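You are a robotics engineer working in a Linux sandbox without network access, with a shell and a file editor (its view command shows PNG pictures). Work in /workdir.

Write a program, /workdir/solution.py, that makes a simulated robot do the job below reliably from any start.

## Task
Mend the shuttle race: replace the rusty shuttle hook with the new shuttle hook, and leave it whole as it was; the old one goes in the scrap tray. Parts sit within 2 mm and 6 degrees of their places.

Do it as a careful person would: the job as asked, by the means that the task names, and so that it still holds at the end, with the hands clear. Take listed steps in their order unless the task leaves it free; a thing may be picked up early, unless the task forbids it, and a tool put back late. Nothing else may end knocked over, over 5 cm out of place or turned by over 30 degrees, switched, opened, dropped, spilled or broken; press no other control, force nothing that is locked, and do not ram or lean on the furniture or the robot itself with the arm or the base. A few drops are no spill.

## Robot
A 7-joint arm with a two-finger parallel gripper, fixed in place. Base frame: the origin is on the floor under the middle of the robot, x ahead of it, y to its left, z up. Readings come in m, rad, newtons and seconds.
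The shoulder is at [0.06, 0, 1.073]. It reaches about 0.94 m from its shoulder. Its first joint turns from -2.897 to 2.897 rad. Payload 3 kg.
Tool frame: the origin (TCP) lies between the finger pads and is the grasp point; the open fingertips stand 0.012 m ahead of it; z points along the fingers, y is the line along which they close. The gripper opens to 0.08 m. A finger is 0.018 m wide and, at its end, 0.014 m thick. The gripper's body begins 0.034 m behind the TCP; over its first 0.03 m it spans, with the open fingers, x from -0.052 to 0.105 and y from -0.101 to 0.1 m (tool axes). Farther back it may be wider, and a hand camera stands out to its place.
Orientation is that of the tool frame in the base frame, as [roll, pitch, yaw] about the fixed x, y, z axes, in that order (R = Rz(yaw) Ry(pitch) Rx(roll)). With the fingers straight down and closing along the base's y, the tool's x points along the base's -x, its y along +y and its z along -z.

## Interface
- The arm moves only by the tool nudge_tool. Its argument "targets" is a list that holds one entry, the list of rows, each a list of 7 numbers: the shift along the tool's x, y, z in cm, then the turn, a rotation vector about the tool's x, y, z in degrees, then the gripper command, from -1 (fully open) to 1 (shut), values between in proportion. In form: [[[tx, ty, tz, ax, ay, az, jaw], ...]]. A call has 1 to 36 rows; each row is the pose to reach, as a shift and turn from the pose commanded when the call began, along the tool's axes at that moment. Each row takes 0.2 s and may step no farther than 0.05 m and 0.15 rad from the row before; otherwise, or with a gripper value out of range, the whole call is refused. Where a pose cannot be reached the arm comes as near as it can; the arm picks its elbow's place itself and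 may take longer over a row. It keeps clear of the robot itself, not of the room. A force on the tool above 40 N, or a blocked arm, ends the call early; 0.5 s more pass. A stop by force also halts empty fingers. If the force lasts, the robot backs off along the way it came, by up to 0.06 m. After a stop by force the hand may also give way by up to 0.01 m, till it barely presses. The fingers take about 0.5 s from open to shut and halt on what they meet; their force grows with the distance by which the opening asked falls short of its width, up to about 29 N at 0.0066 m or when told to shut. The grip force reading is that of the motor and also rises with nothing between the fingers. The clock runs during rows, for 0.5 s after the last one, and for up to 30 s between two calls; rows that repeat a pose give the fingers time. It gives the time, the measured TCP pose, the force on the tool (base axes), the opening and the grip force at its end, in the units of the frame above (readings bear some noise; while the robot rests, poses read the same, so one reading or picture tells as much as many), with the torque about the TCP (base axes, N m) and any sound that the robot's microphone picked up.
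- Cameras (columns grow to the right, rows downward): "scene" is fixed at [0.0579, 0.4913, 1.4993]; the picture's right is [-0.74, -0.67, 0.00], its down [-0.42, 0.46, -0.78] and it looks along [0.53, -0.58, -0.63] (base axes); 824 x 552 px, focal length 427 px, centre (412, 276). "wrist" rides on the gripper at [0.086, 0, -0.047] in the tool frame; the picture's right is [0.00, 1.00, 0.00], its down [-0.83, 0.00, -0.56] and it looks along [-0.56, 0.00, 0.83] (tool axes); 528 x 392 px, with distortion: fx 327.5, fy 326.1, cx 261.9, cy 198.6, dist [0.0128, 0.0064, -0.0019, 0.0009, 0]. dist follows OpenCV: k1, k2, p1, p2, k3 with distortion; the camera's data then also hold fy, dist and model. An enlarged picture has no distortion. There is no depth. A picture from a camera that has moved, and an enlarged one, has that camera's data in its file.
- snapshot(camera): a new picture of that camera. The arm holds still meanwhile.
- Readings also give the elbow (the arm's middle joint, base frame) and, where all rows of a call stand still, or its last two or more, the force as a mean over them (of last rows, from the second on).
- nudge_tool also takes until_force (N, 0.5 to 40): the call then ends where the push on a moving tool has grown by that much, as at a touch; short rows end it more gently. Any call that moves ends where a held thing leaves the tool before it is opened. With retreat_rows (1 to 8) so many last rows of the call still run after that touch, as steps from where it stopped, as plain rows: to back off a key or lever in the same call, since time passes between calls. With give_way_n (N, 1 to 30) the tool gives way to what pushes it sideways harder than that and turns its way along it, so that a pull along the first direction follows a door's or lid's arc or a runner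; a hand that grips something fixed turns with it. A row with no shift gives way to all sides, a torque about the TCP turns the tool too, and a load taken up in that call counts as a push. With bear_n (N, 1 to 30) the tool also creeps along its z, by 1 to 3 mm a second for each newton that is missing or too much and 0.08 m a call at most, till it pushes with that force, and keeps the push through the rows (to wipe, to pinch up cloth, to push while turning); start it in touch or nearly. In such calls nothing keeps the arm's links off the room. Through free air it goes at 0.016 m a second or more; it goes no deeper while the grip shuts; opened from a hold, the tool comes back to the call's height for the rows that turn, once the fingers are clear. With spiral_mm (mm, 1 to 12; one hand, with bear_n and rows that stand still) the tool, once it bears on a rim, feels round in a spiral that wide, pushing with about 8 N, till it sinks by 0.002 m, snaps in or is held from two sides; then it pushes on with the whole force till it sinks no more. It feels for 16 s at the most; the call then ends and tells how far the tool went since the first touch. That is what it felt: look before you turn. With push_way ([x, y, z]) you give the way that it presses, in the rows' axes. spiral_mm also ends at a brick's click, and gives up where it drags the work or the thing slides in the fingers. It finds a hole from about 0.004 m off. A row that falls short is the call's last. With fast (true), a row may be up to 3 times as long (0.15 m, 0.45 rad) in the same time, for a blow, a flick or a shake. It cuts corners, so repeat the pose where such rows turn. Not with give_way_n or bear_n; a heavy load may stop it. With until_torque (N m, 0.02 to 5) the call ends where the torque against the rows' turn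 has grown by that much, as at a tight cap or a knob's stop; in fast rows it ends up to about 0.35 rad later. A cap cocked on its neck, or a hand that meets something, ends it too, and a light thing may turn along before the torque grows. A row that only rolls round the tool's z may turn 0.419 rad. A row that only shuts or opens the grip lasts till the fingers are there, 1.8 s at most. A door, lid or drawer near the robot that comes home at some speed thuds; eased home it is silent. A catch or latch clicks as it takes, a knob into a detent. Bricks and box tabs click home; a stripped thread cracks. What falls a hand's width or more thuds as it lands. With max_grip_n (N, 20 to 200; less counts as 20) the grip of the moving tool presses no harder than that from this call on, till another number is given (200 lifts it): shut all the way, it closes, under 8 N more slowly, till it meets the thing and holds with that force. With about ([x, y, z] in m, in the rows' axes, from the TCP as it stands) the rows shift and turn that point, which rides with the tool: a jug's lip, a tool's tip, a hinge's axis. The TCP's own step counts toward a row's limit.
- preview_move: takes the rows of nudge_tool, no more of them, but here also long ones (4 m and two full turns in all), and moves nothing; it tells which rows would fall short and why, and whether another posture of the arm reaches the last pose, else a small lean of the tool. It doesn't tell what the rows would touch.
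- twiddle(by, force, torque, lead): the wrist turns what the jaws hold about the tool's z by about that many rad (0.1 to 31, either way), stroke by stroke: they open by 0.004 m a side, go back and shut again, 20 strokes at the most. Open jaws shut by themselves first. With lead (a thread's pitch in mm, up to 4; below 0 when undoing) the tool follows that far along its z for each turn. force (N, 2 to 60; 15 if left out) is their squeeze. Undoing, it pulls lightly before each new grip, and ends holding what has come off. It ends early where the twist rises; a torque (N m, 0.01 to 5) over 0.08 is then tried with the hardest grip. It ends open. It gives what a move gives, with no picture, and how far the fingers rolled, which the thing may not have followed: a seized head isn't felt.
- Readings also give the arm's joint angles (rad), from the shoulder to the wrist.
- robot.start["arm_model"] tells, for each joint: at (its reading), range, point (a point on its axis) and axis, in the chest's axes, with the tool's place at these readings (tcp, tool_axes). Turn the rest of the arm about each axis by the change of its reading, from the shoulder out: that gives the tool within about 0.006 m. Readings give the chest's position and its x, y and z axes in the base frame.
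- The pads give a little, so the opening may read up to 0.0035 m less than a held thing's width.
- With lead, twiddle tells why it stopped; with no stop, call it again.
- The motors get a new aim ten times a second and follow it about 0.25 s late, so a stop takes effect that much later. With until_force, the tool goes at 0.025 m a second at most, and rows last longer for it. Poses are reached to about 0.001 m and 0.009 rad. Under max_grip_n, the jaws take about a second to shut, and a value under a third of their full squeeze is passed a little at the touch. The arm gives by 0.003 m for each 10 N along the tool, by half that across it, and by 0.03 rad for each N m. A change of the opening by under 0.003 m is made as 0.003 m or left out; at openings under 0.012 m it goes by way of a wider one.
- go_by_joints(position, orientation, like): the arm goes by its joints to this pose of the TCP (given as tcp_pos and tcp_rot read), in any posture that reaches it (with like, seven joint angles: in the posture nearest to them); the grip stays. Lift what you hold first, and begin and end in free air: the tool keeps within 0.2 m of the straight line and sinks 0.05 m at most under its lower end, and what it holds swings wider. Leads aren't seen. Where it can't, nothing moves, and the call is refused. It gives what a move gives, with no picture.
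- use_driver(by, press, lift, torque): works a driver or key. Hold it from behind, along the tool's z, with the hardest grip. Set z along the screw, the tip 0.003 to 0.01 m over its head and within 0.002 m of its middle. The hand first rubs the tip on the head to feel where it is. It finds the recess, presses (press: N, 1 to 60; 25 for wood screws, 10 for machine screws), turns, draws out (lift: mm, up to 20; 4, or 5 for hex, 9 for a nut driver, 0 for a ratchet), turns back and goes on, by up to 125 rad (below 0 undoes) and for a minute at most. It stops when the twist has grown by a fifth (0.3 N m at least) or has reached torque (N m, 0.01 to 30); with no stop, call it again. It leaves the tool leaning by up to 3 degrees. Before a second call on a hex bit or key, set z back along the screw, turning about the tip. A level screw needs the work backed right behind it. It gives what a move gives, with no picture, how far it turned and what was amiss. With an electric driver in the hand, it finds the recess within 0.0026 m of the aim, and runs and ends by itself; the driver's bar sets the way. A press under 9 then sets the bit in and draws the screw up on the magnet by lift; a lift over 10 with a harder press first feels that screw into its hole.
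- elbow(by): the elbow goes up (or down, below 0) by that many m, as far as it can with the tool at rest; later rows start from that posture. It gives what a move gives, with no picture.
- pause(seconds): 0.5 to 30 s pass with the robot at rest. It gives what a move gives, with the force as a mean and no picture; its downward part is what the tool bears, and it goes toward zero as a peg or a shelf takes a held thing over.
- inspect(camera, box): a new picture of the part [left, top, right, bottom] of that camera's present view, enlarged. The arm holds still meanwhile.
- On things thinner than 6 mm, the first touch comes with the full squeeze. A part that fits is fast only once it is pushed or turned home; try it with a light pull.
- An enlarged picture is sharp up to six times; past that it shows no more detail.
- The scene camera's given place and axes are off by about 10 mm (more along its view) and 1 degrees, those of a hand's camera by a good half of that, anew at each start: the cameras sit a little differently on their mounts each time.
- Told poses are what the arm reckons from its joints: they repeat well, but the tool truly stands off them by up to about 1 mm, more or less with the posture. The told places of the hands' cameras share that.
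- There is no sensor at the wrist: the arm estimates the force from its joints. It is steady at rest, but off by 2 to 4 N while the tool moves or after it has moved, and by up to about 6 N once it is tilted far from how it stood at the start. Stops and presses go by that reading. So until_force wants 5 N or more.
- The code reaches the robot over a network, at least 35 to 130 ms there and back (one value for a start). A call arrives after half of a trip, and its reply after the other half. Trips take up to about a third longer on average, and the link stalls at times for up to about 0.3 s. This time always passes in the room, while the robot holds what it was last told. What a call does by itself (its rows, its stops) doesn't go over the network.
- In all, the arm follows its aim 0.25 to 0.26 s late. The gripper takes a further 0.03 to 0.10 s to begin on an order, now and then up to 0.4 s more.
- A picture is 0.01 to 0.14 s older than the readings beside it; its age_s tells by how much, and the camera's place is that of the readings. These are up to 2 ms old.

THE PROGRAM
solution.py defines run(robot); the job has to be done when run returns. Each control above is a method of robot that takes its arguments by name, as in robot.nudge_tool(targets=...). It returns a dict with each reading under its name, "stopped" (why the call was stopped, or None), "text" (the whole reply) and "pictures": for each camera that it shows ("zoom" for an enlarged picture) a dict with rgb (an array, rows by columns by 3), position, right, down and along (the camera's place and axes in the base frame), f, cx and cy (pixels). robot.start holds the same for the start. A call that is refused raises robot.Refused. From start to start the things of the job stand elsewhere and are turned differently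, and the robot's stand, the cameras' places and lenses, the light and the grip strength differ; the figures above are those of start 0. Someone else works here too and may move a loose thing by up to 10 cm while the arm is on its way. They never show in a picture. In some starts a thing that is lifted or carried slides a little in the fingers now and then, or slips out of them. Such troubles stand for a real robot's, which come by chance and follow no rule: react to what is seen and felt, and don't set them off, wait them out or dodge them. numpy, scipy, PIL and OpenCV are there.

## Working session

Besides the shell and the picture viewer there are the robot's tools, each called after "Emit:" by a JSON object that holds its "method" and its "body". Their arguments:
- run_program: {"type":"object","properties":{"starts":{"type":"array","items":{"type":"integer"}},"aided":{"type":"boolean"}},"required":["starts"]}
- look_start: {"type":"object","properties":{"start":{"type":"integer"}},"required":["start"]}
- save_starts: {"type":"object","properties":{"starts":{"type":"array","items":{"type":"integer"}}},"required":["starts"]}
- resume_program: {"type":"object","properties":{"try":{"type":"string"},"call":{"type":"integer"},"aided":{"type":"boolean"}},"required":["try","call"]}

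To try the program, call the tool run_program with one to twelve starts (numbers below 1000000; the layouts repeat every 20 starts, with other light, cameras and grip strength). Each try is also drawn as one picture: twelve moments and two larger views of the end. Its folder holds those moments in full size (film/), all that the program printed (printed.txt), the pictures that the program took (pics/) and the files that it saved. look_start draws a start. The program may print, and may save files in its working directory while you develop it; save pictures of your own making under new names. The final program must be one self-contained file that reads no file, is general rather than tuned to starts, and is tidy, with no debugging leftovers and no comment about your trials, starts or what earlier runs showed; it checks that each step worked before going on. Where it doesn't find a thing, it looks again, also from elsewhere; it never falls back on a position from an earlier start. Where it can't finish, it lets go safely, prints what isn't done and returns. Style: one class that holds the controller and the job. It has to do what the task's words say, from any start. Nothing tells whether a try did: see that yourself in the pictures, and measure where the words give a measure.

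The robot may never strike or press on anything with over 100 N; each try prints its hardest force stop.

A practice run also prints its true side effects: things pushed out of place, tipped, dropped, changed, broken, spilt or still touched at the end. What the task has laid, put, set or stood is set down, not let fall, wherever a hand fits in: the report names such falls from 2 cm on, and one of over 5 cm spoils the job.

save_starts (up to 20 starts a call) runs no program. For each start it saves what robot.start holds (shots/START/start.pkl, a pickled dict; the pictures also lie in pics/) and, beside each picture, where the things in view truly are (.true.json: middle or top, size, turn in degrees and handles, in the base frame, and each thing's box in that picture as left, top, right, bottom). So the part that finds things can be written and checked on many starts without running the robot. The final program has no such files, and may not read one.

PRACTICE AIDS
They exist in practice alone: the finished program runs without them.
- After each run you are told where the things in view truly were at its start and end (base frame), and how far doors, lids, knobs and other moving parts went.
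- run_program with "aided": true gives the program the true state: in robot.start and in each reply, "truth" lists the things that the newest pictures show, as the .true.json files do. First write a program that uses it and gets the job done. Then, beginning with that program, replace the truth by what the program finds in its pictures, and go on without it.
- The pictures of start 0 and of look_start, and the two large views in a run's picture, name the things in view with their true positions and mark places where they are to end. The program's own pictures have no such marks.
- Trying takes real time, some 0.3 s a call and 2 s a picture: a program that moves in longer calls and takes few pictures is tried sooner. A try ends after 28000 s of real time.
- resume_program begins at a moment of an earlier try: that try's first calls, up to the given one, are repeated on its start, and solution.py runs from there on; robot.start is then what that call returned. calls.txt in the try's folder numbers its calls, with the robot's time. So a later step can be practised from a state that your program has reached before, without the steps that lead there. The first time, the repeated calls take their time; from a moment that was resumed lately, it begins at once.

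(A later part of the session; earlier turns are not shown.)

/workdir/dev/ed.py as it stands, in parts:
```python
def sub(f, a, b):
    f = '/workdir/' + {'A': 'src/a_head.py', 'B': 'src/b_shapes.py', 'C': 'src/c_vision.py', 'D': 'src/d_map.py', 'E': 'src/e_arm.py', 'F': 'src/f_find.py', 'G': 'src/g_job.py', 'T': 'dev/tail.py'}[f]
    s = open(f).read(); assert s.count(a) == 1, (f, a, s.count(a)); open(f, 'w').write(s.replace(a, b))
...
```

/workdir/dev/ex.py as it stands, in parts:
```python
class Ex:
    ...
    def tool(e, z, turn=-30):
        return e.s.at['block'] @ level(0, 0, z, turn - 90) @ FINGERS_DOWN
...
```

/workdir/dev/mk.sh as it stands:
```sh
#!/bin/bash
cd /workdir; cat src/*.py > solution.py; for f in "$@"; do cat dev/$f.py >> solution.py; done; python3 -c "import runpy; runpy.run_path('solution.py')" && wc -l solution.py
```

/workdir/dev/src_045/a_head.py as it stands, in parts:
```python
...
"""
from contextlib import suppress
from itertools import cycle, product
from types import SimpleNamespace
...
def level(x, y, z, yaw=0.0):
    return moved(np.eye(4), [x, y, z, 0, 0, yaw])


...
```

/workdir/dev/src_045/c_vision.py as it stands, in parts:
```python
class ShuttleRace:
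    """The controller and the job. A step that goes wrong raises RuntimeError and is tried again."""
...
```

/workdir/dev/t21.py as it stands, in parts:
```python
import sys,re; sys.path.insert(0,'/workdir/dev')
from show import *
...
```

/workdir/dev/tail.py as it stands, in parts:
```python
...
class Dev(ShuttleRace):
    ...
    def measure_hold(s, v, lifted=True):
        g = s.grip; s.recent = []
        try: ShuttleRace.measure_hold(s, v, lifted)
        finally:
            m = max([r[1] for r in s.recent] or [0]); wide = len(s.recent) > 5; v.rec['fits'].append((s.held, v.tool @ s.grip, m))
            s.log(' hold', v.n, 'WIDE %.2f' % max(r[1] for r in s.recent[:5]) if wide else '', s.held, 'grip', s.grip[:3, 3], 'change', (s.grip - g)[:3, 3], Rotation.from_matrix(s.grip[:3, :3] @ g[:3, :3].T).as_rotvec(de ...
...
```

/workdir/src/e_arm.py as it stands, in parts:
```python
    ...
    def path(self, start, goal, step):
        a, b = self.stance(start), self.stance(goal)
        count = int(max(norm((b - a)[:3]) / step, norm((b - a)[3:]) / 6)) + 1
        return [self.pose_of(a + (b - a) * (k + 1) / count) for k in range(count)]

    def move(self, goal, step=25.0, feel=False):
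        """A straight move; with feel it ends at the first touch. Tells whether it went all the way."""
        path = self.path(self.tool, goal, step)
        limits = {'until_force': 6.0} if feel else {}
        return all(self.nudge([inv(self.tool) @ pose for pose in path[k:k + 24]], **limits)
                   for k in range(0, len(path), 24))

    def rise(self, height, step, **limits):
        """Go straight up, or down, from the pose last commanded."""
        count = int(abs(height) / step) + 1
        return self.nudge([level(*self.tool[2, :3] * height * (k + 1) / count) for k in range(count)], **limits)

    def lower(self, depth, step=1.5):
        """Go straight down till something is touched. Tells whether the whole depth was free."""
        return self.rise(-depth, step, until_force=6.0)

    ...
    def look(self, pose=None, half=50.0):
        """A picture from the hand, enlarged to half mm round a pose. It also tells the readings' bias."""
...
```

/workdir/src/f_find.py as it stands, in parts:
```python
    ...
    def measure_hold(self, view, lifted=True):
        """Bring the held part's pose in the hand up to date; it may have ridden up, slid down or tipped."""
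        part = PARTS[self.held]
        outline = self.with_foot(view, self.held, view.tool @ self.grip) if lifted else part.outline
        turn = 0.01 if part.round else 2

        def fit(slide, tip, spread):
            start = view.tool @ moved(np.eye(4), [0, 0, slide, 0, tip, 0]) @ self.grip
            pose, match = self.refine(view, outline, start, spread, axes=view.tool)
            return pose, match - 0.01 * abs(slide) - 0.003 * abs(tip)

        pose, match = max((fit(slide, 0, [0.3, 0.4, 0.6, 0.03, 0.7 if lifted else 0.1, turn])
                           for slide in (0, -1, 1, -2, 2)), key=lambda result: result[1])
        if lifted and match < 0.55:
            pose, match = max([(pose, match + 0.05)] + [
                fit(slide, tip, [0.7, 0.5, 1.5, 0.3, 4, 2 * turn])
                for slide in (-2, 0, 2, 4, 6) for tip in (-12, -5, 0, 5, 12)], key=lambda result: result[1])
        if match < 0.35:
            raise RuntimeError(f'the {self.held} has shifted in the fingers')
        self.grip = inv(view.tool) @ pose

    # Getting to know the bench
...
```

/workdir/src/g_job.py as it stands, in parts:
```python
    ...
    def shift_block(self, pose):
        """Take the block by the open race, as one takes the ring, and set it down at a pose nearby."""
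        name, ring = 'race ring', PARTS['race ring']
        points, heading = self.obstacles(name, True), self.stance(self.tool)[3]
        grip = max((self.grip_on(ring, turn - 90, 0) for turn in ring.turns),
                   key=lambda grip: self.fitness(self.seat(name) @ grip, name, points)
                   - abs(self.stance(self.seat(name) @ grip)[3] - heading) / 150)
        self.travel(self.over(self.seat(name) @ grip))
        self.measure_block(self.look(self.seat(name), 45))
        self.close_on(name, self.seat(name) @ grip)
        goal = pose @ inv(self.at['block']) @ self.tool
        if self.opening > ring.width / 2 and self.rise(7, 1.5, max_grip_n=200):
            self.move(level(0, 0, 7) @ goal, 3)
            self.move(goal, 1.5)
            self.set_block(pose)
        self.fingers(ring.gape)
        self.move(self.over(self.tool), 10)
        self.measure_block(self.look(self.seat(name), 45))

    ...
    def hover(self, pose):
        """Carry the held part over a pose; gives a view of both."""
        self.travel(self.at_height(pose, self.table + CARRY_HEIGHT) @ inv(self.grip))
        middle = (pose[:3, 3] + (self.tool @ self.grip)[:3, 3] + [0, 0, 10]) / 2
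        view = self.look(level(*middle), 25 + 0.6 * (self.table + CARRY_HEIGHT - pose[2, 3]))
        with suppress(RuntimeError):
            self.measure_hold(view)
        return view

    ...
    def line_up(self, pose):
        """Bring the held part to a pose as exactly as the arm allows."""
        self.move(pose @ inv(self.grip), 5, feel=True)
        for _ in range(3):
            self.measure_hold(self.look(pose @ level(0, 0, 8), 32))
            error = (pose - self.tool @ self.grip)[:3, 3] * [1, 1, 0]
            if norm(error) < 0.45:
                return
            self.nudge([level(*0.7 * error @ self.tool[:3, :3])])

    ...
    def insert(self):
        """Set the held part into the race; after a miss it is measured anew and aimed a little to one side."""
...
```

```bash
cd /workdir; ls runs | tail -20; ls runs/054_start220; cat runs/054_start220/log.txt | cut -c1-220 | head -90
```

```text
046_start220
047_start218
048_start221
048_start222
048_start223
048_start224
048_start225
048_start226
048_start227
048_start228
048_start235
048_start240
048_start242
048_start260
049_start240
050_start220
051_start220
052_start220
053_start220
054_start220
calls.txt
film
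film.png
log.txt
pics
printed.txt
solution.py
state87.pkl
  0   0.0 BRING new hook race
  1 117.4    nudge 9 [ 126.35 -217.48   -1.31    4.58   41.73  -11.65    0.56]  -> [780.9 524.2 863.7] F [3.0, 1.0, 1.0] w 17.6  
  2 117.4   look [781.5 524.0 862.8 y5.8 t41.6]
  2 117.4  spot 2 new hook 20 [787.6 528.1 775.9 y153.1 t0.0] m 0.78  TRUE [787.0 527.7 777.0 y152.0 t0]
  2 117.4 SLIDE [713.6 442.7 777.3 y73.4 t0.0] -> [701.3 432.4 777.3 y73.4 t0.0]
  3 120.2    nudge 8 [-52.04  74.1  -55.4    2.79 -41.52  -7.31   0.56]  -> [713.3 442.7 870. ] F [2.3, 0.3, -0.9] w 17.6  
  4 120.2   look [714.0 442.9 870.0 y13.6 t0.3]
  4 120.2  spot 4 block 20 [713.5 442.9 777.1 y73.5 t0.0] m 0.73 rel [0.2 0.1 -0.2 y0.2 t0.0] TRUE [713.0 443.0 777.0 y74.0 t0]
  5 122.0    nudge 2 [ 0.    0.    0.    0.    0.    0.   -0.85]  -> [713.4 442.7 870.4] F [2.3, -0.5, -1.3] w 74.2  
  6 123.0    nudge 2 [-0.46 -0.19 29.52  0.01 -0.44  0.03 -0.85]  -> [713.7 442.9 840.3] F [1.6, 1.5, -0.5] w 74.2  
  7 124.3    nudge 4 [-0.6   0.01 15.43 -0.23 -0.04 -0.25 -0.85] feel -> [712.3 442.6 825. ] F [3.4, 0.5, 0.1] w 74.2  
  8 126.1    nudge 2 [0. 0. 0. 0. 0. 0. 1.]  -> [712.3 442.6 825.3] F [3.5, 0.7, 0.2] w 51.7  
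  9 127.7    nudge 5 [-0.03  0.01 -7.    0.    0.    0.    1.  ]  -> [711.5 442.1 825.4] F [5.5, 1.6, -12.9] w 51.5  
 10 129.4    nudge 6 [-13.48   7.06  -6.98   0.02   0.24   0.16   1.  ]  -> [701.9 432.5 838.7] F [1.9, 0.7, -15.5] w 51.5  
 11 131.9    nudge 9 [-1.77 -0.05 13.2   0.02  0.02  0.16  1.  ]  -> [699.6 432.  827.3] F [2.7, 2.0, -12.5] w 51.4  
 12 133.9    nudge 2 [ 0.    0.    0.    0.    0.    0.   -0.85]  -> [699.8 432.  827.8] F [2.5, 0.3, 0.5] w 74.2  
 13 135.5    nudge 5 [  0.09  -0.02 -45.    -0.    -0.     0.    -0.85]  -> [700.  431.8 871.3] F [0.2, 1.0, -1.6] w 74.2  
 14 135.5   look [700.2 432.0 871.1 y13.0 t0.1]
 14 135.5  spot 14 block 20 [701.0 432.5 777.0 y75.1 t0.0] m 0.71 rel [-0.0 0.4 -0.2 y1.8 t0.0] TRUE [700.0 432.0 777.0 y75.0 t0]
 15 138.3    nudge 8 [106.85 -73.88   7.66   0.32  46.05  -0.89  -0.85]  -> [786.4 528.6 863.6] F [2.1, 1.2, 0.6] w 74.2  
 16 138.3   look [786.7 529.1 863.0 y14.0 t45.8]
 16 138.3  spot 16 new hook 20 [787.5 528.5 776.2 y152.5 t0.0] m 0.74  TRUE [787.0 527.7 777.0 y152.0 t0]
 16 138.3 PICK new hook [787.5 528.5 798.0 y14.0 t46.0] turn -49 room 6.0 reach 2.6
 17 140.3    nudge 2 [0.   0.   0.   0.   0.   0.   0.55]  -> [786.5 528.5 863.2] F [2.2, 1.6, 0.6] w 17.8  
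 18 141.7    nudge 4 [-34.73   0.22  34.38  -0.2    0.1    0.51   0.55]  -> [787.3 528.7 814.8] F [4.2, 1.8, 1.1] w 17.8  
 19 143.2    nudge 5 [-12.09   0.48  11.17  -0.16  -0.18  -0.21   0.55] feel -> [786.9 527.  798.4] F [3.9, 0.7, 1.5] w 17.8  
 20 144.6    nudge 2 [0. 0. 0. 0. 0. 0. 1.]  -> [787.  527.8 798. ] F [3.6, 1.0, 0.9] w 3.8  
 21 144.6   look [787.4 528.0 798.1 y14.0 t45.8]
 21 144.6  hold 21  new hook grip [-15.59   0.    15.35] change [0. 0. 0.] [0. 0. 0.] m 0.00 [787.6 528.0 776.2 y152.5 t0.0] TRUE [786.9 527.7 777.0 y153.0 t0]
 21 144.6 PRINT Setback: the new hook has shifted in the fingers.
 21 144.6 RECOVER new hook
 22 146.9    nudge 5 [ 57.96   0.1  -56.38   0.    -0.     0.     1.  ]  -> [786.6 527.6 878.7] F [2.8, 0.3, 1.8] w 3.8  
 23 152.2    nudge 24 [-110.89   25.52 -114.24  -25.04  -41.36  140.66    1.  ]  -> [637.9 464.8 878.4] F [1.8, 0.6, -0.9] w 3.8  
 24 157.0    nudge 21 [105.68  80.18 -47.57 -15.69  36.57 124.59   1.  ]  -> [508.4 410.3 878.9] F [1.4, 2.4, -3.0] w 3.8  
 25 157.8    nudge 1 [-13.83  -0.65  11.2    0.23  -0.1    0.28   1.  ]  -> [508.7 408.9 861.7] F [1.1, 2.1, -2.1] w 3.8  
 26 157.8   look [509.0 409.2 861.2 y116.1 t45.7]
 26 157.8  hold 26  new hook grip [-15.81   0.18  16.09] change [-0.23  0.18  0.74] [ 0.    0.12 -0.43] m 0.58 [508.9 409.7 838.6 y-104.9 t0.1] TRUE [507.9 408.9 840.0 y-103.0 t0]
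 26 157.8 SET new hook [509.0 409.0 777.0 y-104.9 t0.0] room 7.5 reach 7.8
 27 158.8    nudge 2 [-19.49  -0.15  18.12   0.11  -0.07   0.08   1.  ]  -> [508.9 407.4 835.1] F [0.0, 1.7, -2.0] w 3.8  
 28 160.8    nudge 7 [-21.71   0.26  22.42   0.23  -0.05   0.15   1.  ] feel -> [508.8 408.3 803.6] F [0.7, 2.3, -0.1] w 3.8  
 29 162.0    nudge 3 [-2.99  0.03  2.95  0.    0.    0.    1.  ] feel -> [508.8 408.3 799. ] F [1.1, 2.5, -0.7] w 3.8  
 29 162.0  lower new hook True rel [-72.1 179.5 -36.9 y179.9 t0.3]
 30 163.2    nudge 2 [0.   0.   0.   0.   0.   0.   0.55]  -> [508.8 408.3 799. ] F [1.0, 2.4, -0.6] w 17.8  
 31 165.1    nudge 7 [ 46.22  -0.53 -45.61  -0.    -0.     0.     0.55]  -> [508.9 407.7 863.9] F [0.6, 1.0, -1.1] w 17.8  
 32 166.7    nudge 5 [ 32.03  -0.37 -31.61  -0.    -0.     0.     0.55]  -> [508.9 407.7 908.9] F [0.8, 1.0, -1.0] w 17.8  
 33 168.1    nudge 2 [ 0.  0.  0.  0.  0.  0. -1.]  -> [509.  407.8 908.9] F [0.9, 0.9, -1.2] w 79.5  
 34 172.5    nudge 19 [ 108.66  100.59 -147.96   39.64  -33.05  -95.7    -1.  ]  -> [ 614.   426.4 1089.1] F [1.7, 1.9, 0.6] w 79.5  
 35 172.5   look [614.5 426.9 1088.4 y-142.3 t0.3]
 35 172.5  spot 35 block 240 [699.8 432.2 777.0 y75.2 t0.0] m 0.81 rel [-0.6 1.1 0.0 y0.1 t0.0] TRUE [700.0 432.0 777.0 y75.0 t0]
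 36 174.1    nudge 2 [ 40.51 -29.43  -0.84   0.28   0.15   0.07  -1.  ]  -> [ 599.6  378.7 1090.2] F [1.0, 1.5, -0.8] w 79.5  
 37 174.1   look [600.4 378.9 1090.2 y-142.4 t0.2]
 37 174.1  spot 37 block 240 [700.0 432.0 777.1 y75.2 t0.0] m 0.84 rel [-0.8 0.9 0.1 y0.1 t0.0] TRUE [700.0 432.0 777.0 y75.0 t0]
 37 174.1  spot 35 tray 240 [636.0 325.6 777.1 y-72.7 t0.0] m 0.86  TRUE [636.0 325.0 777.0 y-72.0 t0]
 37 174.1  spot 37 tray 240 [636.4 325.3 777.1 y-72.5 t0.0] m 0.94  TRUE [636.0 325.0 777.0 y-72.0 t0]
 37 174.1  spot 35 new hook 240 [497.6 529.6 777.0 y47.4 t0.0] m 0.42  
 37 174.1  spot 35 new hook 40 [637.0 327.2 781.0 y-102.2 t0.0] m 0.00  
 37 174.1  spot 35 new hook 55 [705.7 428.2 801.0 y-149.1 t0.0] m 0.43 rel [-2.2 -6.5 23.9 y135.7 t0.0] 
 37 174.1  spot 35 new hook 10 [700.7 432.9 813.0 y-80.9 t0.0] m 0.47 rel [1.0 -0.5 36.0 y-156.1 t0.0] 
 37 174.1  spot 35 new hook 15 [698.2 431.5 818.0 y-80.6 t0.0] m 0.49 rel [-0.9 1.6 41.0 y-155.8 t0.0] 
 37 174.1  spot 37 new hook 240 [508.1 408.3 777.1 y-102.5 t0.0] m 0.90  TRUE [508.9 408.9 777.0 y-103.0 t0]
 37 174.1  spot 37 new hook 40 [638.0 326.5 781.0 y-101.1 t0.0] m 0.00  TRUE [508.9 408.9 777.0 y-103.0 t0]
 37 174.1  spot 37 new hook 55 [701.0 435.0 801.0 y57.9 t0.0] m 0.49 rel [3.1 -0.2 24.0 y-17.4 t0.0] TRUE [508.9 408.9 777.0 y-103.0 t0]
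 37 174.1  spot 37 new hook 10 [694.7 430.7 813.0 y58.3 t0.0] m 0.53 rel [-2.5 4.8 36.0 y-16.9 t0.0] TRUE [508.9 408.9 777.0 y-103.0 t0]
 37 174.1  spot 37 new hook 15 [698.0 430.5 818.0 y-81.2 t0.0] m 0.55 rel [-1.9 1.5 41.0 y-156.4 t0.0] TRUE [508.9 408.9 777.0 y-103.0 t0]
 38 180.8    nudge 12 [ 54.42  79.31 228.49  -0.05  -0.23  70.09  -1.  ]  -> [508.  406.6 861.3] F [1.8, 1.5, -1.1] w 79.5  
 39 180.8   look [508.6 407.1 860.9 y147.5 t0.2]
 39 180.8  spot 39 new hook 20 [507.9 409.4 777.2 y-102.0 t0.0] m 0.65  TRUE [508.9 408.9 777.0 y-103.0 t0]
 39 180.8 PICK new hook [507.9 409.4 796.2 y148.0 t0.0] turn -20 room 15.0 reach 39.6
 40 184.0    nudge 2 [0.   0.   0.   0.   0.   0.   0.55]  -> [507.8 406.9 861.5] F [2.0, 1.4, -1.3] w 17.6  
 41 185.4    nudge 4 [ 1.66  1.74 48.98 -0.09  0.11 -0.29  0.55]  -> [506.7 409.7 812.3] F [2.5, 0.5, 0.9] w 17.6  
 42 186.8    nudge 4 [-0.83 -0.06 15.79 -0.21  0.11 -0.29  0.55] feel -> [507.7 408.8 796.5] F [1.8, -0.1, 1.9] w 17.6  
 43 188.1    nudge 2 [0. 0. 0. 0. 0. 0. 1.]  -> [508.  409.7 796.5] F [1.2, -0.6, 1.5] w 3.7  
 44 188.1   look [508.6 409.8 796.5 y148.2 t0.3]
 44 188.1  hold 44  new hook grip [ 0.46 -0.11 18.69] change [ 0.   -0.11 -0.62] [-0.    0.    2.23] m 0.77 [508.2 410.0 777.8 y-104.2 t0.0] TRUE [508.9 408.9 777.0 y-102.0 t1]
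 45 190.0    nudge 6 [-0.01  0.04 -8.5   0.    0.    0.    1.  ]  -> [508.2 409.5 805.4] F [0.0, 1.6, 0.1] w 3.5  
 46 192.4    nudge 9 [ -0.11   0.29 -52.51   0.     0.     0.     1.  ]  -> [507.8 409.4 857.4] F [1.9, 2.8, 0.7] w 3.5  
 47 193.2    nudge 1 [-0.    0.   -0.51  0.    0.    0.    1.  ]  -> [507.7 409.3 858.5] F [2.7, 2.9, 1.1] w 3.5  
 48 198.6    nudge 24 [-120.51   96.12    1.2    -0.01    0.64 -143.55    1.  ]  -> [660.8 427.2 857. ] F [0.7, 1.3, -1.2] w 3.8  
 49 200.5    nudge 6 [  9.57 -37.33  -1.21   0.09   0.12 -36.19   1.  ]  -> [699.7 432.  858.4] F [1.4, 0.6, 0.0] w 3.8  
 50 200.5   look [700.1 432.1 858.3 y-32.1 t0.4]
 50 200.5  hold 50  new hook grip [ 0.31 -0.08 18.92] change [-0.15  0.03  0.23] [-0.    0.38  3.1 ] m 0.73 [700.2 432.1 839.4 y72.4 t0.1] TRUE [699.0 432.8 839.0 y74.0 t0]
 50 200.5  spot 50 block 20 [701.3 432.0 777.5 y74.9 t0.0] m 0.85 rel [0.4 -1.3 0.4 y-0.3 t0.0] TRUE [700.0 432.0 777.0 y75.0 t0]
 51 202.3    nudge 4 [ 1.74 -0.86 17.88 -0.11 -0.12 -2.53  1.  ] feel -> [701.5 431.6 840.5] F [1.5, -1.6, 0.5] w 3.8  
 52 202.3   look [701.8 431.8 840.3 y-29.8 t0.5]
 52 202.3  hold 52  new hook grip [ 0.35 -0.1  18.93] change [ 0.05 -0.03  0.01] [-0.    0.17 -0.1 ] m 0.72 [702.0 431.7 821.4 y74.9 t0.2] TRUE [700.1 432.0 821.0 y76.0 t0]
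 53 204.1    nudge 6 [ 0.07 -0.04  8.89  0.    0.    0.    1.  ] feel -> [701.7 431.6 832.5] F [-1.0, -1.4, 2.9] w 3.8  
 53 204.1  lower new hook True rel [0.0 -1.1 -0.2 y-0.0 t0.3]
 54 205.3    nudge 2 [0.   0.   0.   0.   0.   0.   0.55]  -> [701.8 431.7 831.6] F [-0.9, -1.3, 2.0] w 17.8  
 55 206.9    nudge 5 [ -0.31   0.07 -45.     0.     0.     0.     0.55]  -> [701.3 432.1 876.9] F [0.5, 2.5, -1.5] w 17.8  
 56 207.7    nudge 1 [-0.26  0.46 -0.82  0.08  0.38  5.38  0.55]  -> [700.6 431.9 877.3] F [1.0, 1.5, -1.4] w 17.8  
```

```bash
cd /workdir; cat dev/ed.py; cd dev; cat > /tmp/p.py <<'EOF'
import sys; sys.path.insert(0,'/workdir/dev')
from ed import *
sub(A, "from contextlib import suppress\n", "")
sub(F, '''        """Bring the held part's pose in the hand up to date; it may have ridden up, slid down or tipped."""
''', '''        """Bring the held part's pose in the hand up to date, as it may slide or tip. Tells whether it was made out."""
''')
sub(F, '''        if match < 0.35:
            raise RuntimeError(f'the {self.held} has shifted in the fingers')
        self.grip = inv(view.tool) @ pose
''', '''        if match > 0.35:
            self.grip = inv(view.tool) @ pose
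        return match > 0.35
''')
sub(G, '''        with suppress(RuntimeError):
            self.measure_hold(view)
''', '''        self.measure_hold(view)
''')
sub(G, '''            self.measure_hold(self.look(pose @ level(0, 0, 8), 32))
''', '''            if not self.measure_hold(self.look(pose @ level(0, 0, 8), 32)):
                raise RuntimeError(f'the {self.held} has shifted in the fingers')
''')
sub(G, '''self.rise(7, 1.5, max_grip_n=200):
            self.move(level(0, 0, 7) @ goal, 3)
            self.move(goal, 1.5)
''', '''self.rise(10, 1.5, max_grip_n=200):
            self.move(level(0, 0, 5) @ goal, 3)
            self.lower(self.tool[2, 3] - goal[2, 3] + 4)
''')
sub(T, "        try: ShuttleRace.measure_hold(s, v, lifted)\n", "        try: return ShuttleRace.measure_hold(s, v, lifted)\n")
EOF
python3 /tmp/p.py; cd ..; dev/mk.sh tail res e1
```

```text
def sub(f, a, b):
    f = '/workdir/' + {'A': 'src/a_head.py', 'B': 'src/b_shapes.py', 'C': 'src/c_vision.py', 'D': 'src/d_map.py', 'E': 'src/e_arm.py', 'F': 'src/f_find.py', 'G': 'src/g_job.py', 'T': 'dev/tail.py'}[f]
    s = open(f).read(); assert s.count(a) == 1, (f, a, s.count(a)); open(f, 'w').write(s.replace(a, b))
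def between(f, a, b, new):
    f = '/workdir/' + {'A': 'src/a_head.py', 'B': 'src/b_shapes.py', 'C': 'src/c_vision.py', 'D': 'src/d_map.py', 'E': 'src/e_arm.py', 'F': 'src/f_find.py', 'G': 'src/g_job.py', 'T': 'dev/tail.py'}[f]
    s = open(f).read(); assert s.count(a) == 1, (f, a, s.count(a)); i = s.index(a); j = s.index(b, i + 1) if b else len(s); open(f, 'w').write(s[:i] + new + s[j:])
1331 solution.pyTraceback (most recent call last):
  File "/tmp/p.py", line 3, in <module>
    sub(A, "from contextlib import suppress\n", "")
        ^
NameError: name 'A' is not defined
```

```bash
cd /workdir; echo "A, B, C, D, E, F, G, T = 'ABCDEFGT'" >> dev/ed.py; python3 /tmp/p.py; dev/mk.sh tail res e1; grep -n suppress src/*.py
```

```text
1330 solution.py
```

Emit:
{"method": "resume_program", "body": {"try": "046_start220", "call": 98, "aided": true}}

```text
start 220: the program ran to its end; ended at 205 s after 63 calls; force stops 0; side effects: none; picture: runs/055_start220/film.png
truly, at the start (base frame, m): race block middle [0.713, 0.443, 0.804], turned 74.0 degrees; new shuttle hook middle [0.785, 0.524, 0.784], turned 152.0 degrees; race ring middle [0.713, 0.443, 0.816], turned 74.0 degrees; bobbin case middle [0.701, 0.446, 0.823], turned 74.0 degrees; race scrap top [0.636, 0.325, 0.781], turned -72.0 degrees; lid middle [0.35, 0.591, 0.844], turned -135.0 degrees; small jar middle [0.35, 0.591, 0.811], turned -135.0 degrees; thread spool middle [0.434, 0.511, 0.809], turned -54.0 degrees; thread spool middle [0.468, 0.545, 0.809], turned 144.0 degrees; thread spool middle [0.502, 0.511, 0.809], turned -133.0 degrees; thread spool middle [0.502, 0.579, 0.809], turned -172.0 degrees; button middle [0.42, 0.623, 0.777], turned -132.0 degrees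; button middle [0.395, 0.649, 0.777], turned -85.0 degrees; thread spool middle [0.536, 0.545, 0.809], turned 179.0 degrees; spool rack middle [0.502, 0.545, 0.798], turned -135.0 degrees; button middle [0.444, 0.646, 0.777], turned -121.0 degrees
truly, at the end (base frame, m): race block middle [0.713, 0.443, 0.804], turned 74.0 degrees; new shuttle hook middle [0.709, 0.444, 0.82], turned 74.0 degrees; green bobbin middle [0.644, 0.497, 0.783], turned 104.0 degrees; race ring middle [0.564, 0.393, 0.782], turned 58.0 degrees; bobbin case middle [0.608, 0.437, 0.785], turned 73.0 degrees; rusty shuttle hook middle [0.626, 0.323, 0.788], turned 74.0 degrees; race scrap top [0.636, 0.325, 0.781], turned -72.0 degrees; scrap tray middle [0.636, 0.325, 0.787], turned -72.0 degrees; thread spool middle [0.57, 0.579, 0.809], turned -27.0 degrees; thread spool middle [0.536, 0.545, 0.809], turned 179.0 degrees; thread spool middle [0.502, 0.511, 0.809], turned -133.0 degrees; spool rack middle [0.502, 0.545, 0.798], turned -135.0 degrees; thread spool middle [0.536, 0.612, 0.809], turned 90.0 degrees; thread spool middle [0.502, 0.579, 0.809], turned -172.0 degrees; tailor's chalk middle [0.644, 0.672, 0.778], turned -115.0 degrees; thread spool middle [0.468, 0.545, 0.809], turned 144.0 degrees
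```

```bash
cd /workdir; cut -c1-200 runs/055_start220/log.txt | sed -n '8,28p'; echo ...; cut -c1-200 runs/055_start220/log.txt | tail -32
```

```text
  4 120.8  spot 4 block 20 [713.3 443.0 777.1 y73.6 t0.0] m 0.73 rel [0.2 0.3 -0.2 y0.2 t0.0] TRUE [713.0 443.0 777.0 y74.0 t0]
  5 123.3    nudge 2 [ 0.    0.    0.    0.    0.    0.   -0.85]  -> [713.  444.1 869.3] F [2.3, 1.5, -1.0] w 74.2  
  6 124.3    nudge 2 [-0.26  1.33 28.45 -0.12  0.08 -0.03 -0.85]  -> [712.8 442.3 841.3] F [3.4, 0.9, 0.1] w 74.2  
  7 125.9    nudge 5 [ 0.23 -0.51 16.45  0.29 -0.26 -0.03 -0.85] feel -> [713.6 442.4 824.6] F [3.1, 2.9, 0.8] w 74.2  
  8 127.6    nudge 2 [0. 0. 0. 0. 0. 0. 1.]  -> [713.6 442.7 824.8] F [3.2, 3.2, 0.6] w 51.8  
  9 129.6    nudge 7 [ -0.03  -0.02 -10.     0.     0.     0.     1.  ]  -> [713.4 442.7 829. ] F [3.2, 1.7, -15.8] w 51.7  
 10 132.2    nudge 6 [-13.96   7.58  -0.96   0.02   0.13   0.17   1.  ]  -> [700.9 432.8 835.9] F [-0.1, 2.0, -15.0] w 51.7  
 11 134.7    nudge 10 [ 0.04  0.02 14.89  0.    0.    0.    1.  ] feel -> [701.2 432.1 824.9] F [1.8, 2.6, -12.0] w 51.7 stopped in row 10: the force on the tool changed by as much as was ask 
 12 136.6    nudge 2 [ 0.    0.    0.    0.    0.    0.   -0.85]  -> [701.1 432.1 824.8] F [1.4, 1.8, 0.7] w 73.8  
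 13 138.2    nudge 5 [ -0.13  -0.07 -45.    -0.     0.     0.    -0.85]  -> [701.2 431.8 869.8] F [1.6, 1.3, 1.0] w 73.8  
 14 138.2   look [701.8 432.2 869.6 y13.4 t0.3]
 14 138.2  spot 14 block 20 [701.2 432.5 777.0 y73.6 t0.0] m 0.74 rel [0.0 0.2 -0.2 y0.2 t0.0] TRUE [700.0 432.0 777.0 y74.0 t0]
 15 140.9    nudge 8 [102.86 -73.44   5.69   0.79  42.26  -2.5   -0.85]  -> [784.1 527.5 864.3] F [4.5, 0.5, 0.7] w 73.8  
 16 140.9   look [784.5 527.8 863.9 y16.0 t41.9]
 16 140.9  spot 16 new hook 20 [787.6 528.4 776.1 y152.5 t0.0] m 0.75  TRUE [787.0 527.7 777.0 y152.0 t0]
 16 140.9 PICK new hook [784.7 527.6 797.6 y16.0 t42.0] turn -47 room 6.2 reach 2.8
 17 142.9    nudge 2 [0.   0.   0.   0.   0.   0.   0.55]  -> [784.  527.5 863.6] F [4.0, 1.4, 0.8] w 18.1  
 18 144.2    nudge 4 [-33.38   0.14  36.84  -0.02  -0.4    0.25   0.55]  -> [784.2 527.2 814.4] F [2.6, 1.1, 0.8] w 18.1  
 19 145.8    nudge 5 [-10.96  -0.05  12.35   0.07   0.12  -0.17   0.55] feel -> [784.2 526.9 798. ] F [2.5, 3.8, 1.4] w 18.1  
 20 147.2    nudge 2 [0. 0. 0. 0. 0. 0. 1.]  -> [784.1 526.9 797.6] F [2.6, 3.8, 1.4] w 3.4  
 21 147.2   look [784.6 527.1 797.2 y15.7 t41.8]
...
 42 178.0  hold 42  new hook grip [-0.42 -0.05 19.58] change [ 0.07 -0.08 -0.02] [-0.   -0.05  0.51] m 0.75 [700.5 432.4 838.4 y72.9 t0.0] TRUE [699.0 432.8 838.0 y74.0 t0]
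 42 178.0  spot 42 block 20 [700.9 432.4 776.8 y73.5 t0.1] m 0.85 rel [-0.2 0.3 -0.3 y-0.1 t0.1] TRUE [700.0 432.0 777.0 y74.0 t0]
 43 179.7    nudge 4 [ 1.07  0.19 17.61  0.05 -0.07 -0.62  1.  ] feel -> [701.7 431.9 840.6] F [1.5, 1.9, 0.4] w 3.8  
 44 179.7   look [702.1 431.8 840.6 y-5.3 t0.1]
 44 179.7  hold 44  new hook grip [-0.38 -0.05 19.59] change [0.05 0.01 0.02] [ 0.    0.11 -0.13] m 0.74 [701.8 432.0 821.0 y73.5 t0.1] TRUE [700.0 431.8 821.0 y74.0 t0]
 45 181.7    nudge 7 [-0.01  0.02  9.21  0.    0.    0.    1.  ] feel -> [701.7 431.9 832.9] F [1.7, 1.6, 0.9] w 3.8  
 45 181.7  lower new hook True rel [0.1 -0.9 0.2 y-0.0 t0.3]
 46 182.7    nudge 2 [0.   0.   0.   0.   0.   0.   0.55]  -> [701.7 431.8 831.8] F [1.2, 2.3, -0.5] w 17.8  
 47 184.3    nudge 5 [  0.13  -0.12 -45.    -0.    -0.     0.     0.55]  -> [702.1 431.1 877.2] F [-1.2, 2.0, -0.9] w 17.8  
 48 185.3    nudge 2 [-1.67 -0.95  0.14 -0.13 -0.2  11.19  0.55]  -> [700.2 432.9 876.7] F [2.2, 0.9, 0.1] w 17.8  
 49 185.3   look [700.5 433.2 875.9 y-16.7 t0.3]
 49 185.3  spot 49 block 20 [701.1 432.3 777.1 y73.4 t0.0] m 0.80 rel [-0.0 -0.3 0.3 y-0.1 t0.1] TRUE [700.0 432.0 777.0 y74.0 t0]
 49 185.3  spot 49 new hook 20 [701.6 432.0 813.3 y74.0 t0.0] m 0.86 rel [-0.1 -0.5 36.2 y0.5 t0.0] TRUE [700.0 431.8 813.0 y74.0 t0]
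 49 185.3 SLIDE [701.1 432.3 777.1 y73.4 t0.0] -> [713.6 442.7 777.3 y73.4 t0.0]
 50 187.6    nudge 5 [ 0.96  0.71  6.29 -0.17  0.29 29.9   0.55]  -> [701.1 431.8 870.6] F [1.3, 0.8, -0.3] w 17.8  
 51 187.6   look [701.3 432.1 870.5 y-46.5 t0.2]
 51 187.6  spot 51 block 20 [701.1 432.0 777.4 y73.4 t0.0] m 0.80 rel [-0.3 -0.0 0.3 y-0.0 t0.0] TRUE [700.0 432.0 777.0 y74.0 t0]
 52 189.3    nudge 2 [ 0.    0.    0.    0.    0.    0.   -0.85]  -> [701.  431.8 870.4] F [1.1, 0.7, -0.4] w 74.4  
 53 190.3    nudge 2 [-0.15  0.03 29.16  0.16 -0.01  0.33 -0.85]  -> [700.9 432.3 841.2] F [-0.2, 1.8, 1.1] w 74.4  
 54 191.7    nudge 4 [ 0.28  0.38 15.96  0.04 -0.01  0.33 -0.85] feel -> [701.4 431.6 825.7] F [2.7, 1.8, 0.7] w 74.4  
 55 193.4    nudge 2 [0. 0. 0. 0. 0. 0. 1.]  -> [701.1 431.4 824.8] F [3.4, 2.1, 0.6] w 51.8  
 56 195.4    nudge 7 [  0.     0.02 -10.     0.     0.     0.     1.  ]  -> [700.3 431.7 828.6] F [3.7, 2.0, -16.9] w 51.7  
 57 197.2    nudge 6 [  1.52 -16.8   -1.15   0.26   0.01  -0.     1.  ]  -> [714.4 442.1 836.5] F [2.4, -0.5, -15.6] w 51.7  
 58 200.2    nudge 11 [ 0.    0.06 15.85  0.    0.    0.    1.  ] feel -> [714.2 442.  825.1] F [3.7, 0.9, -14.2] w 51.7 stopped in row 11: the force on the tool changed by as much as was ask 
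 59 201.3    nudge 2 [ 0.    0.    0.    0.    0.    0.   -0.85]  -> [714.1 442.  825.5] F [3.6, 0.3, -1.0] w 73.8  
 60 202.9    nudge 5 [  0.22  -0.39 -45.    -0.    -0.    -0.    -0.85]  -> [714.2 441.8 870. ] F [1.2, 1.7, -0.1] w 73.8  
 61 202.9   look [714.5 441.9 869.7 y-46.8 t0.4]
 61 202.9  spot 61 block 20 [714.2 442.5 777.3 y73.4 t0.0] m 0.79 rel [-0.0 -0.7 0.1 y0.0 t0.0] TRUE [713.0 443.0 777.0 y74.0 t0]
 62 205.2    nudge 6 [ -0.15  -0.38  -7.84  -0.32  -0.28 -30.78  -0.85]  -> [714.5 442.2 877.7] F [1.4, -0.2, 0.2] w 73.8  
 63 205.2   look [714.8 442.5 878.0 y-16.1 t0.1]
 63 205.2  spot 63 block 20 [714.4 443.0 777.7 y73.4 t0.0] m 0.79 rel [0.6 0.0 0.3 y0.0 t0.0] TRUE [713.0 443.0 777.0 y74.0 t0]
 63 205.2  spot 63 new hook 20 [714.9 442.8 814.0 y73.9 t0.0] m 0.83 rel [-0.1 -0.5 36.3 y0.5 t0.0] TRUE [713.0 442.8 813.0 y74.0 t0]
```

```bash
cd /workdir; dev/mk.sh tail; cat dev/sum.py
```

```text
1312 solution.py
import sys,glob,re
for run in sorted(sum([glob.glob('/workdir/runs/'+a) for a in sys.argv[1:]],[])):
    out=[]; 
    for l in open(run+'/log.txt'):
        n=l.split()[0]
        if 'BRING' in l: out.append('\n  '+n+' '+l.split('BRING')[1].strip().replace('bobbin case','case').replace('race ring','ring')+':')
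        elif 'PICK' in l: out.append('P'+re.search(r'turn (-?\d+)',l).group(1))
        elif ' SET ' in l: out.append('S')
        elif 'WIDE' in l: out.append('W%s(%s)'%(n,re.search(r'change \[(.*?)\]',l).group(1).replace('  ',' ').strip()))
        elif ' lower ' in l:
            v=[float(x) for x in re.search(r'rel \[(\S+) (\S+) (\S+)',l).groups()]
            if abs(v[0])+abs(v[1])<15: out.append('L(%.1f,%.1f,%.1f)'%tuple(v))
        elif 'PRINT' in l and 'new hook is in' not in l: out.append('!'+n+l.split('PRINT')[1].strip().replace('Setback:',''))
        elif 'nudge' in l:
            for w in ('SPIRAL','pop','snap','thud','click','held thing','above 40','blocked'):
                if w in l: out.append(w+('' if w in('pop','snap') else '@'+n))
    print(run.split('/')[-1],' '.join(out))
```

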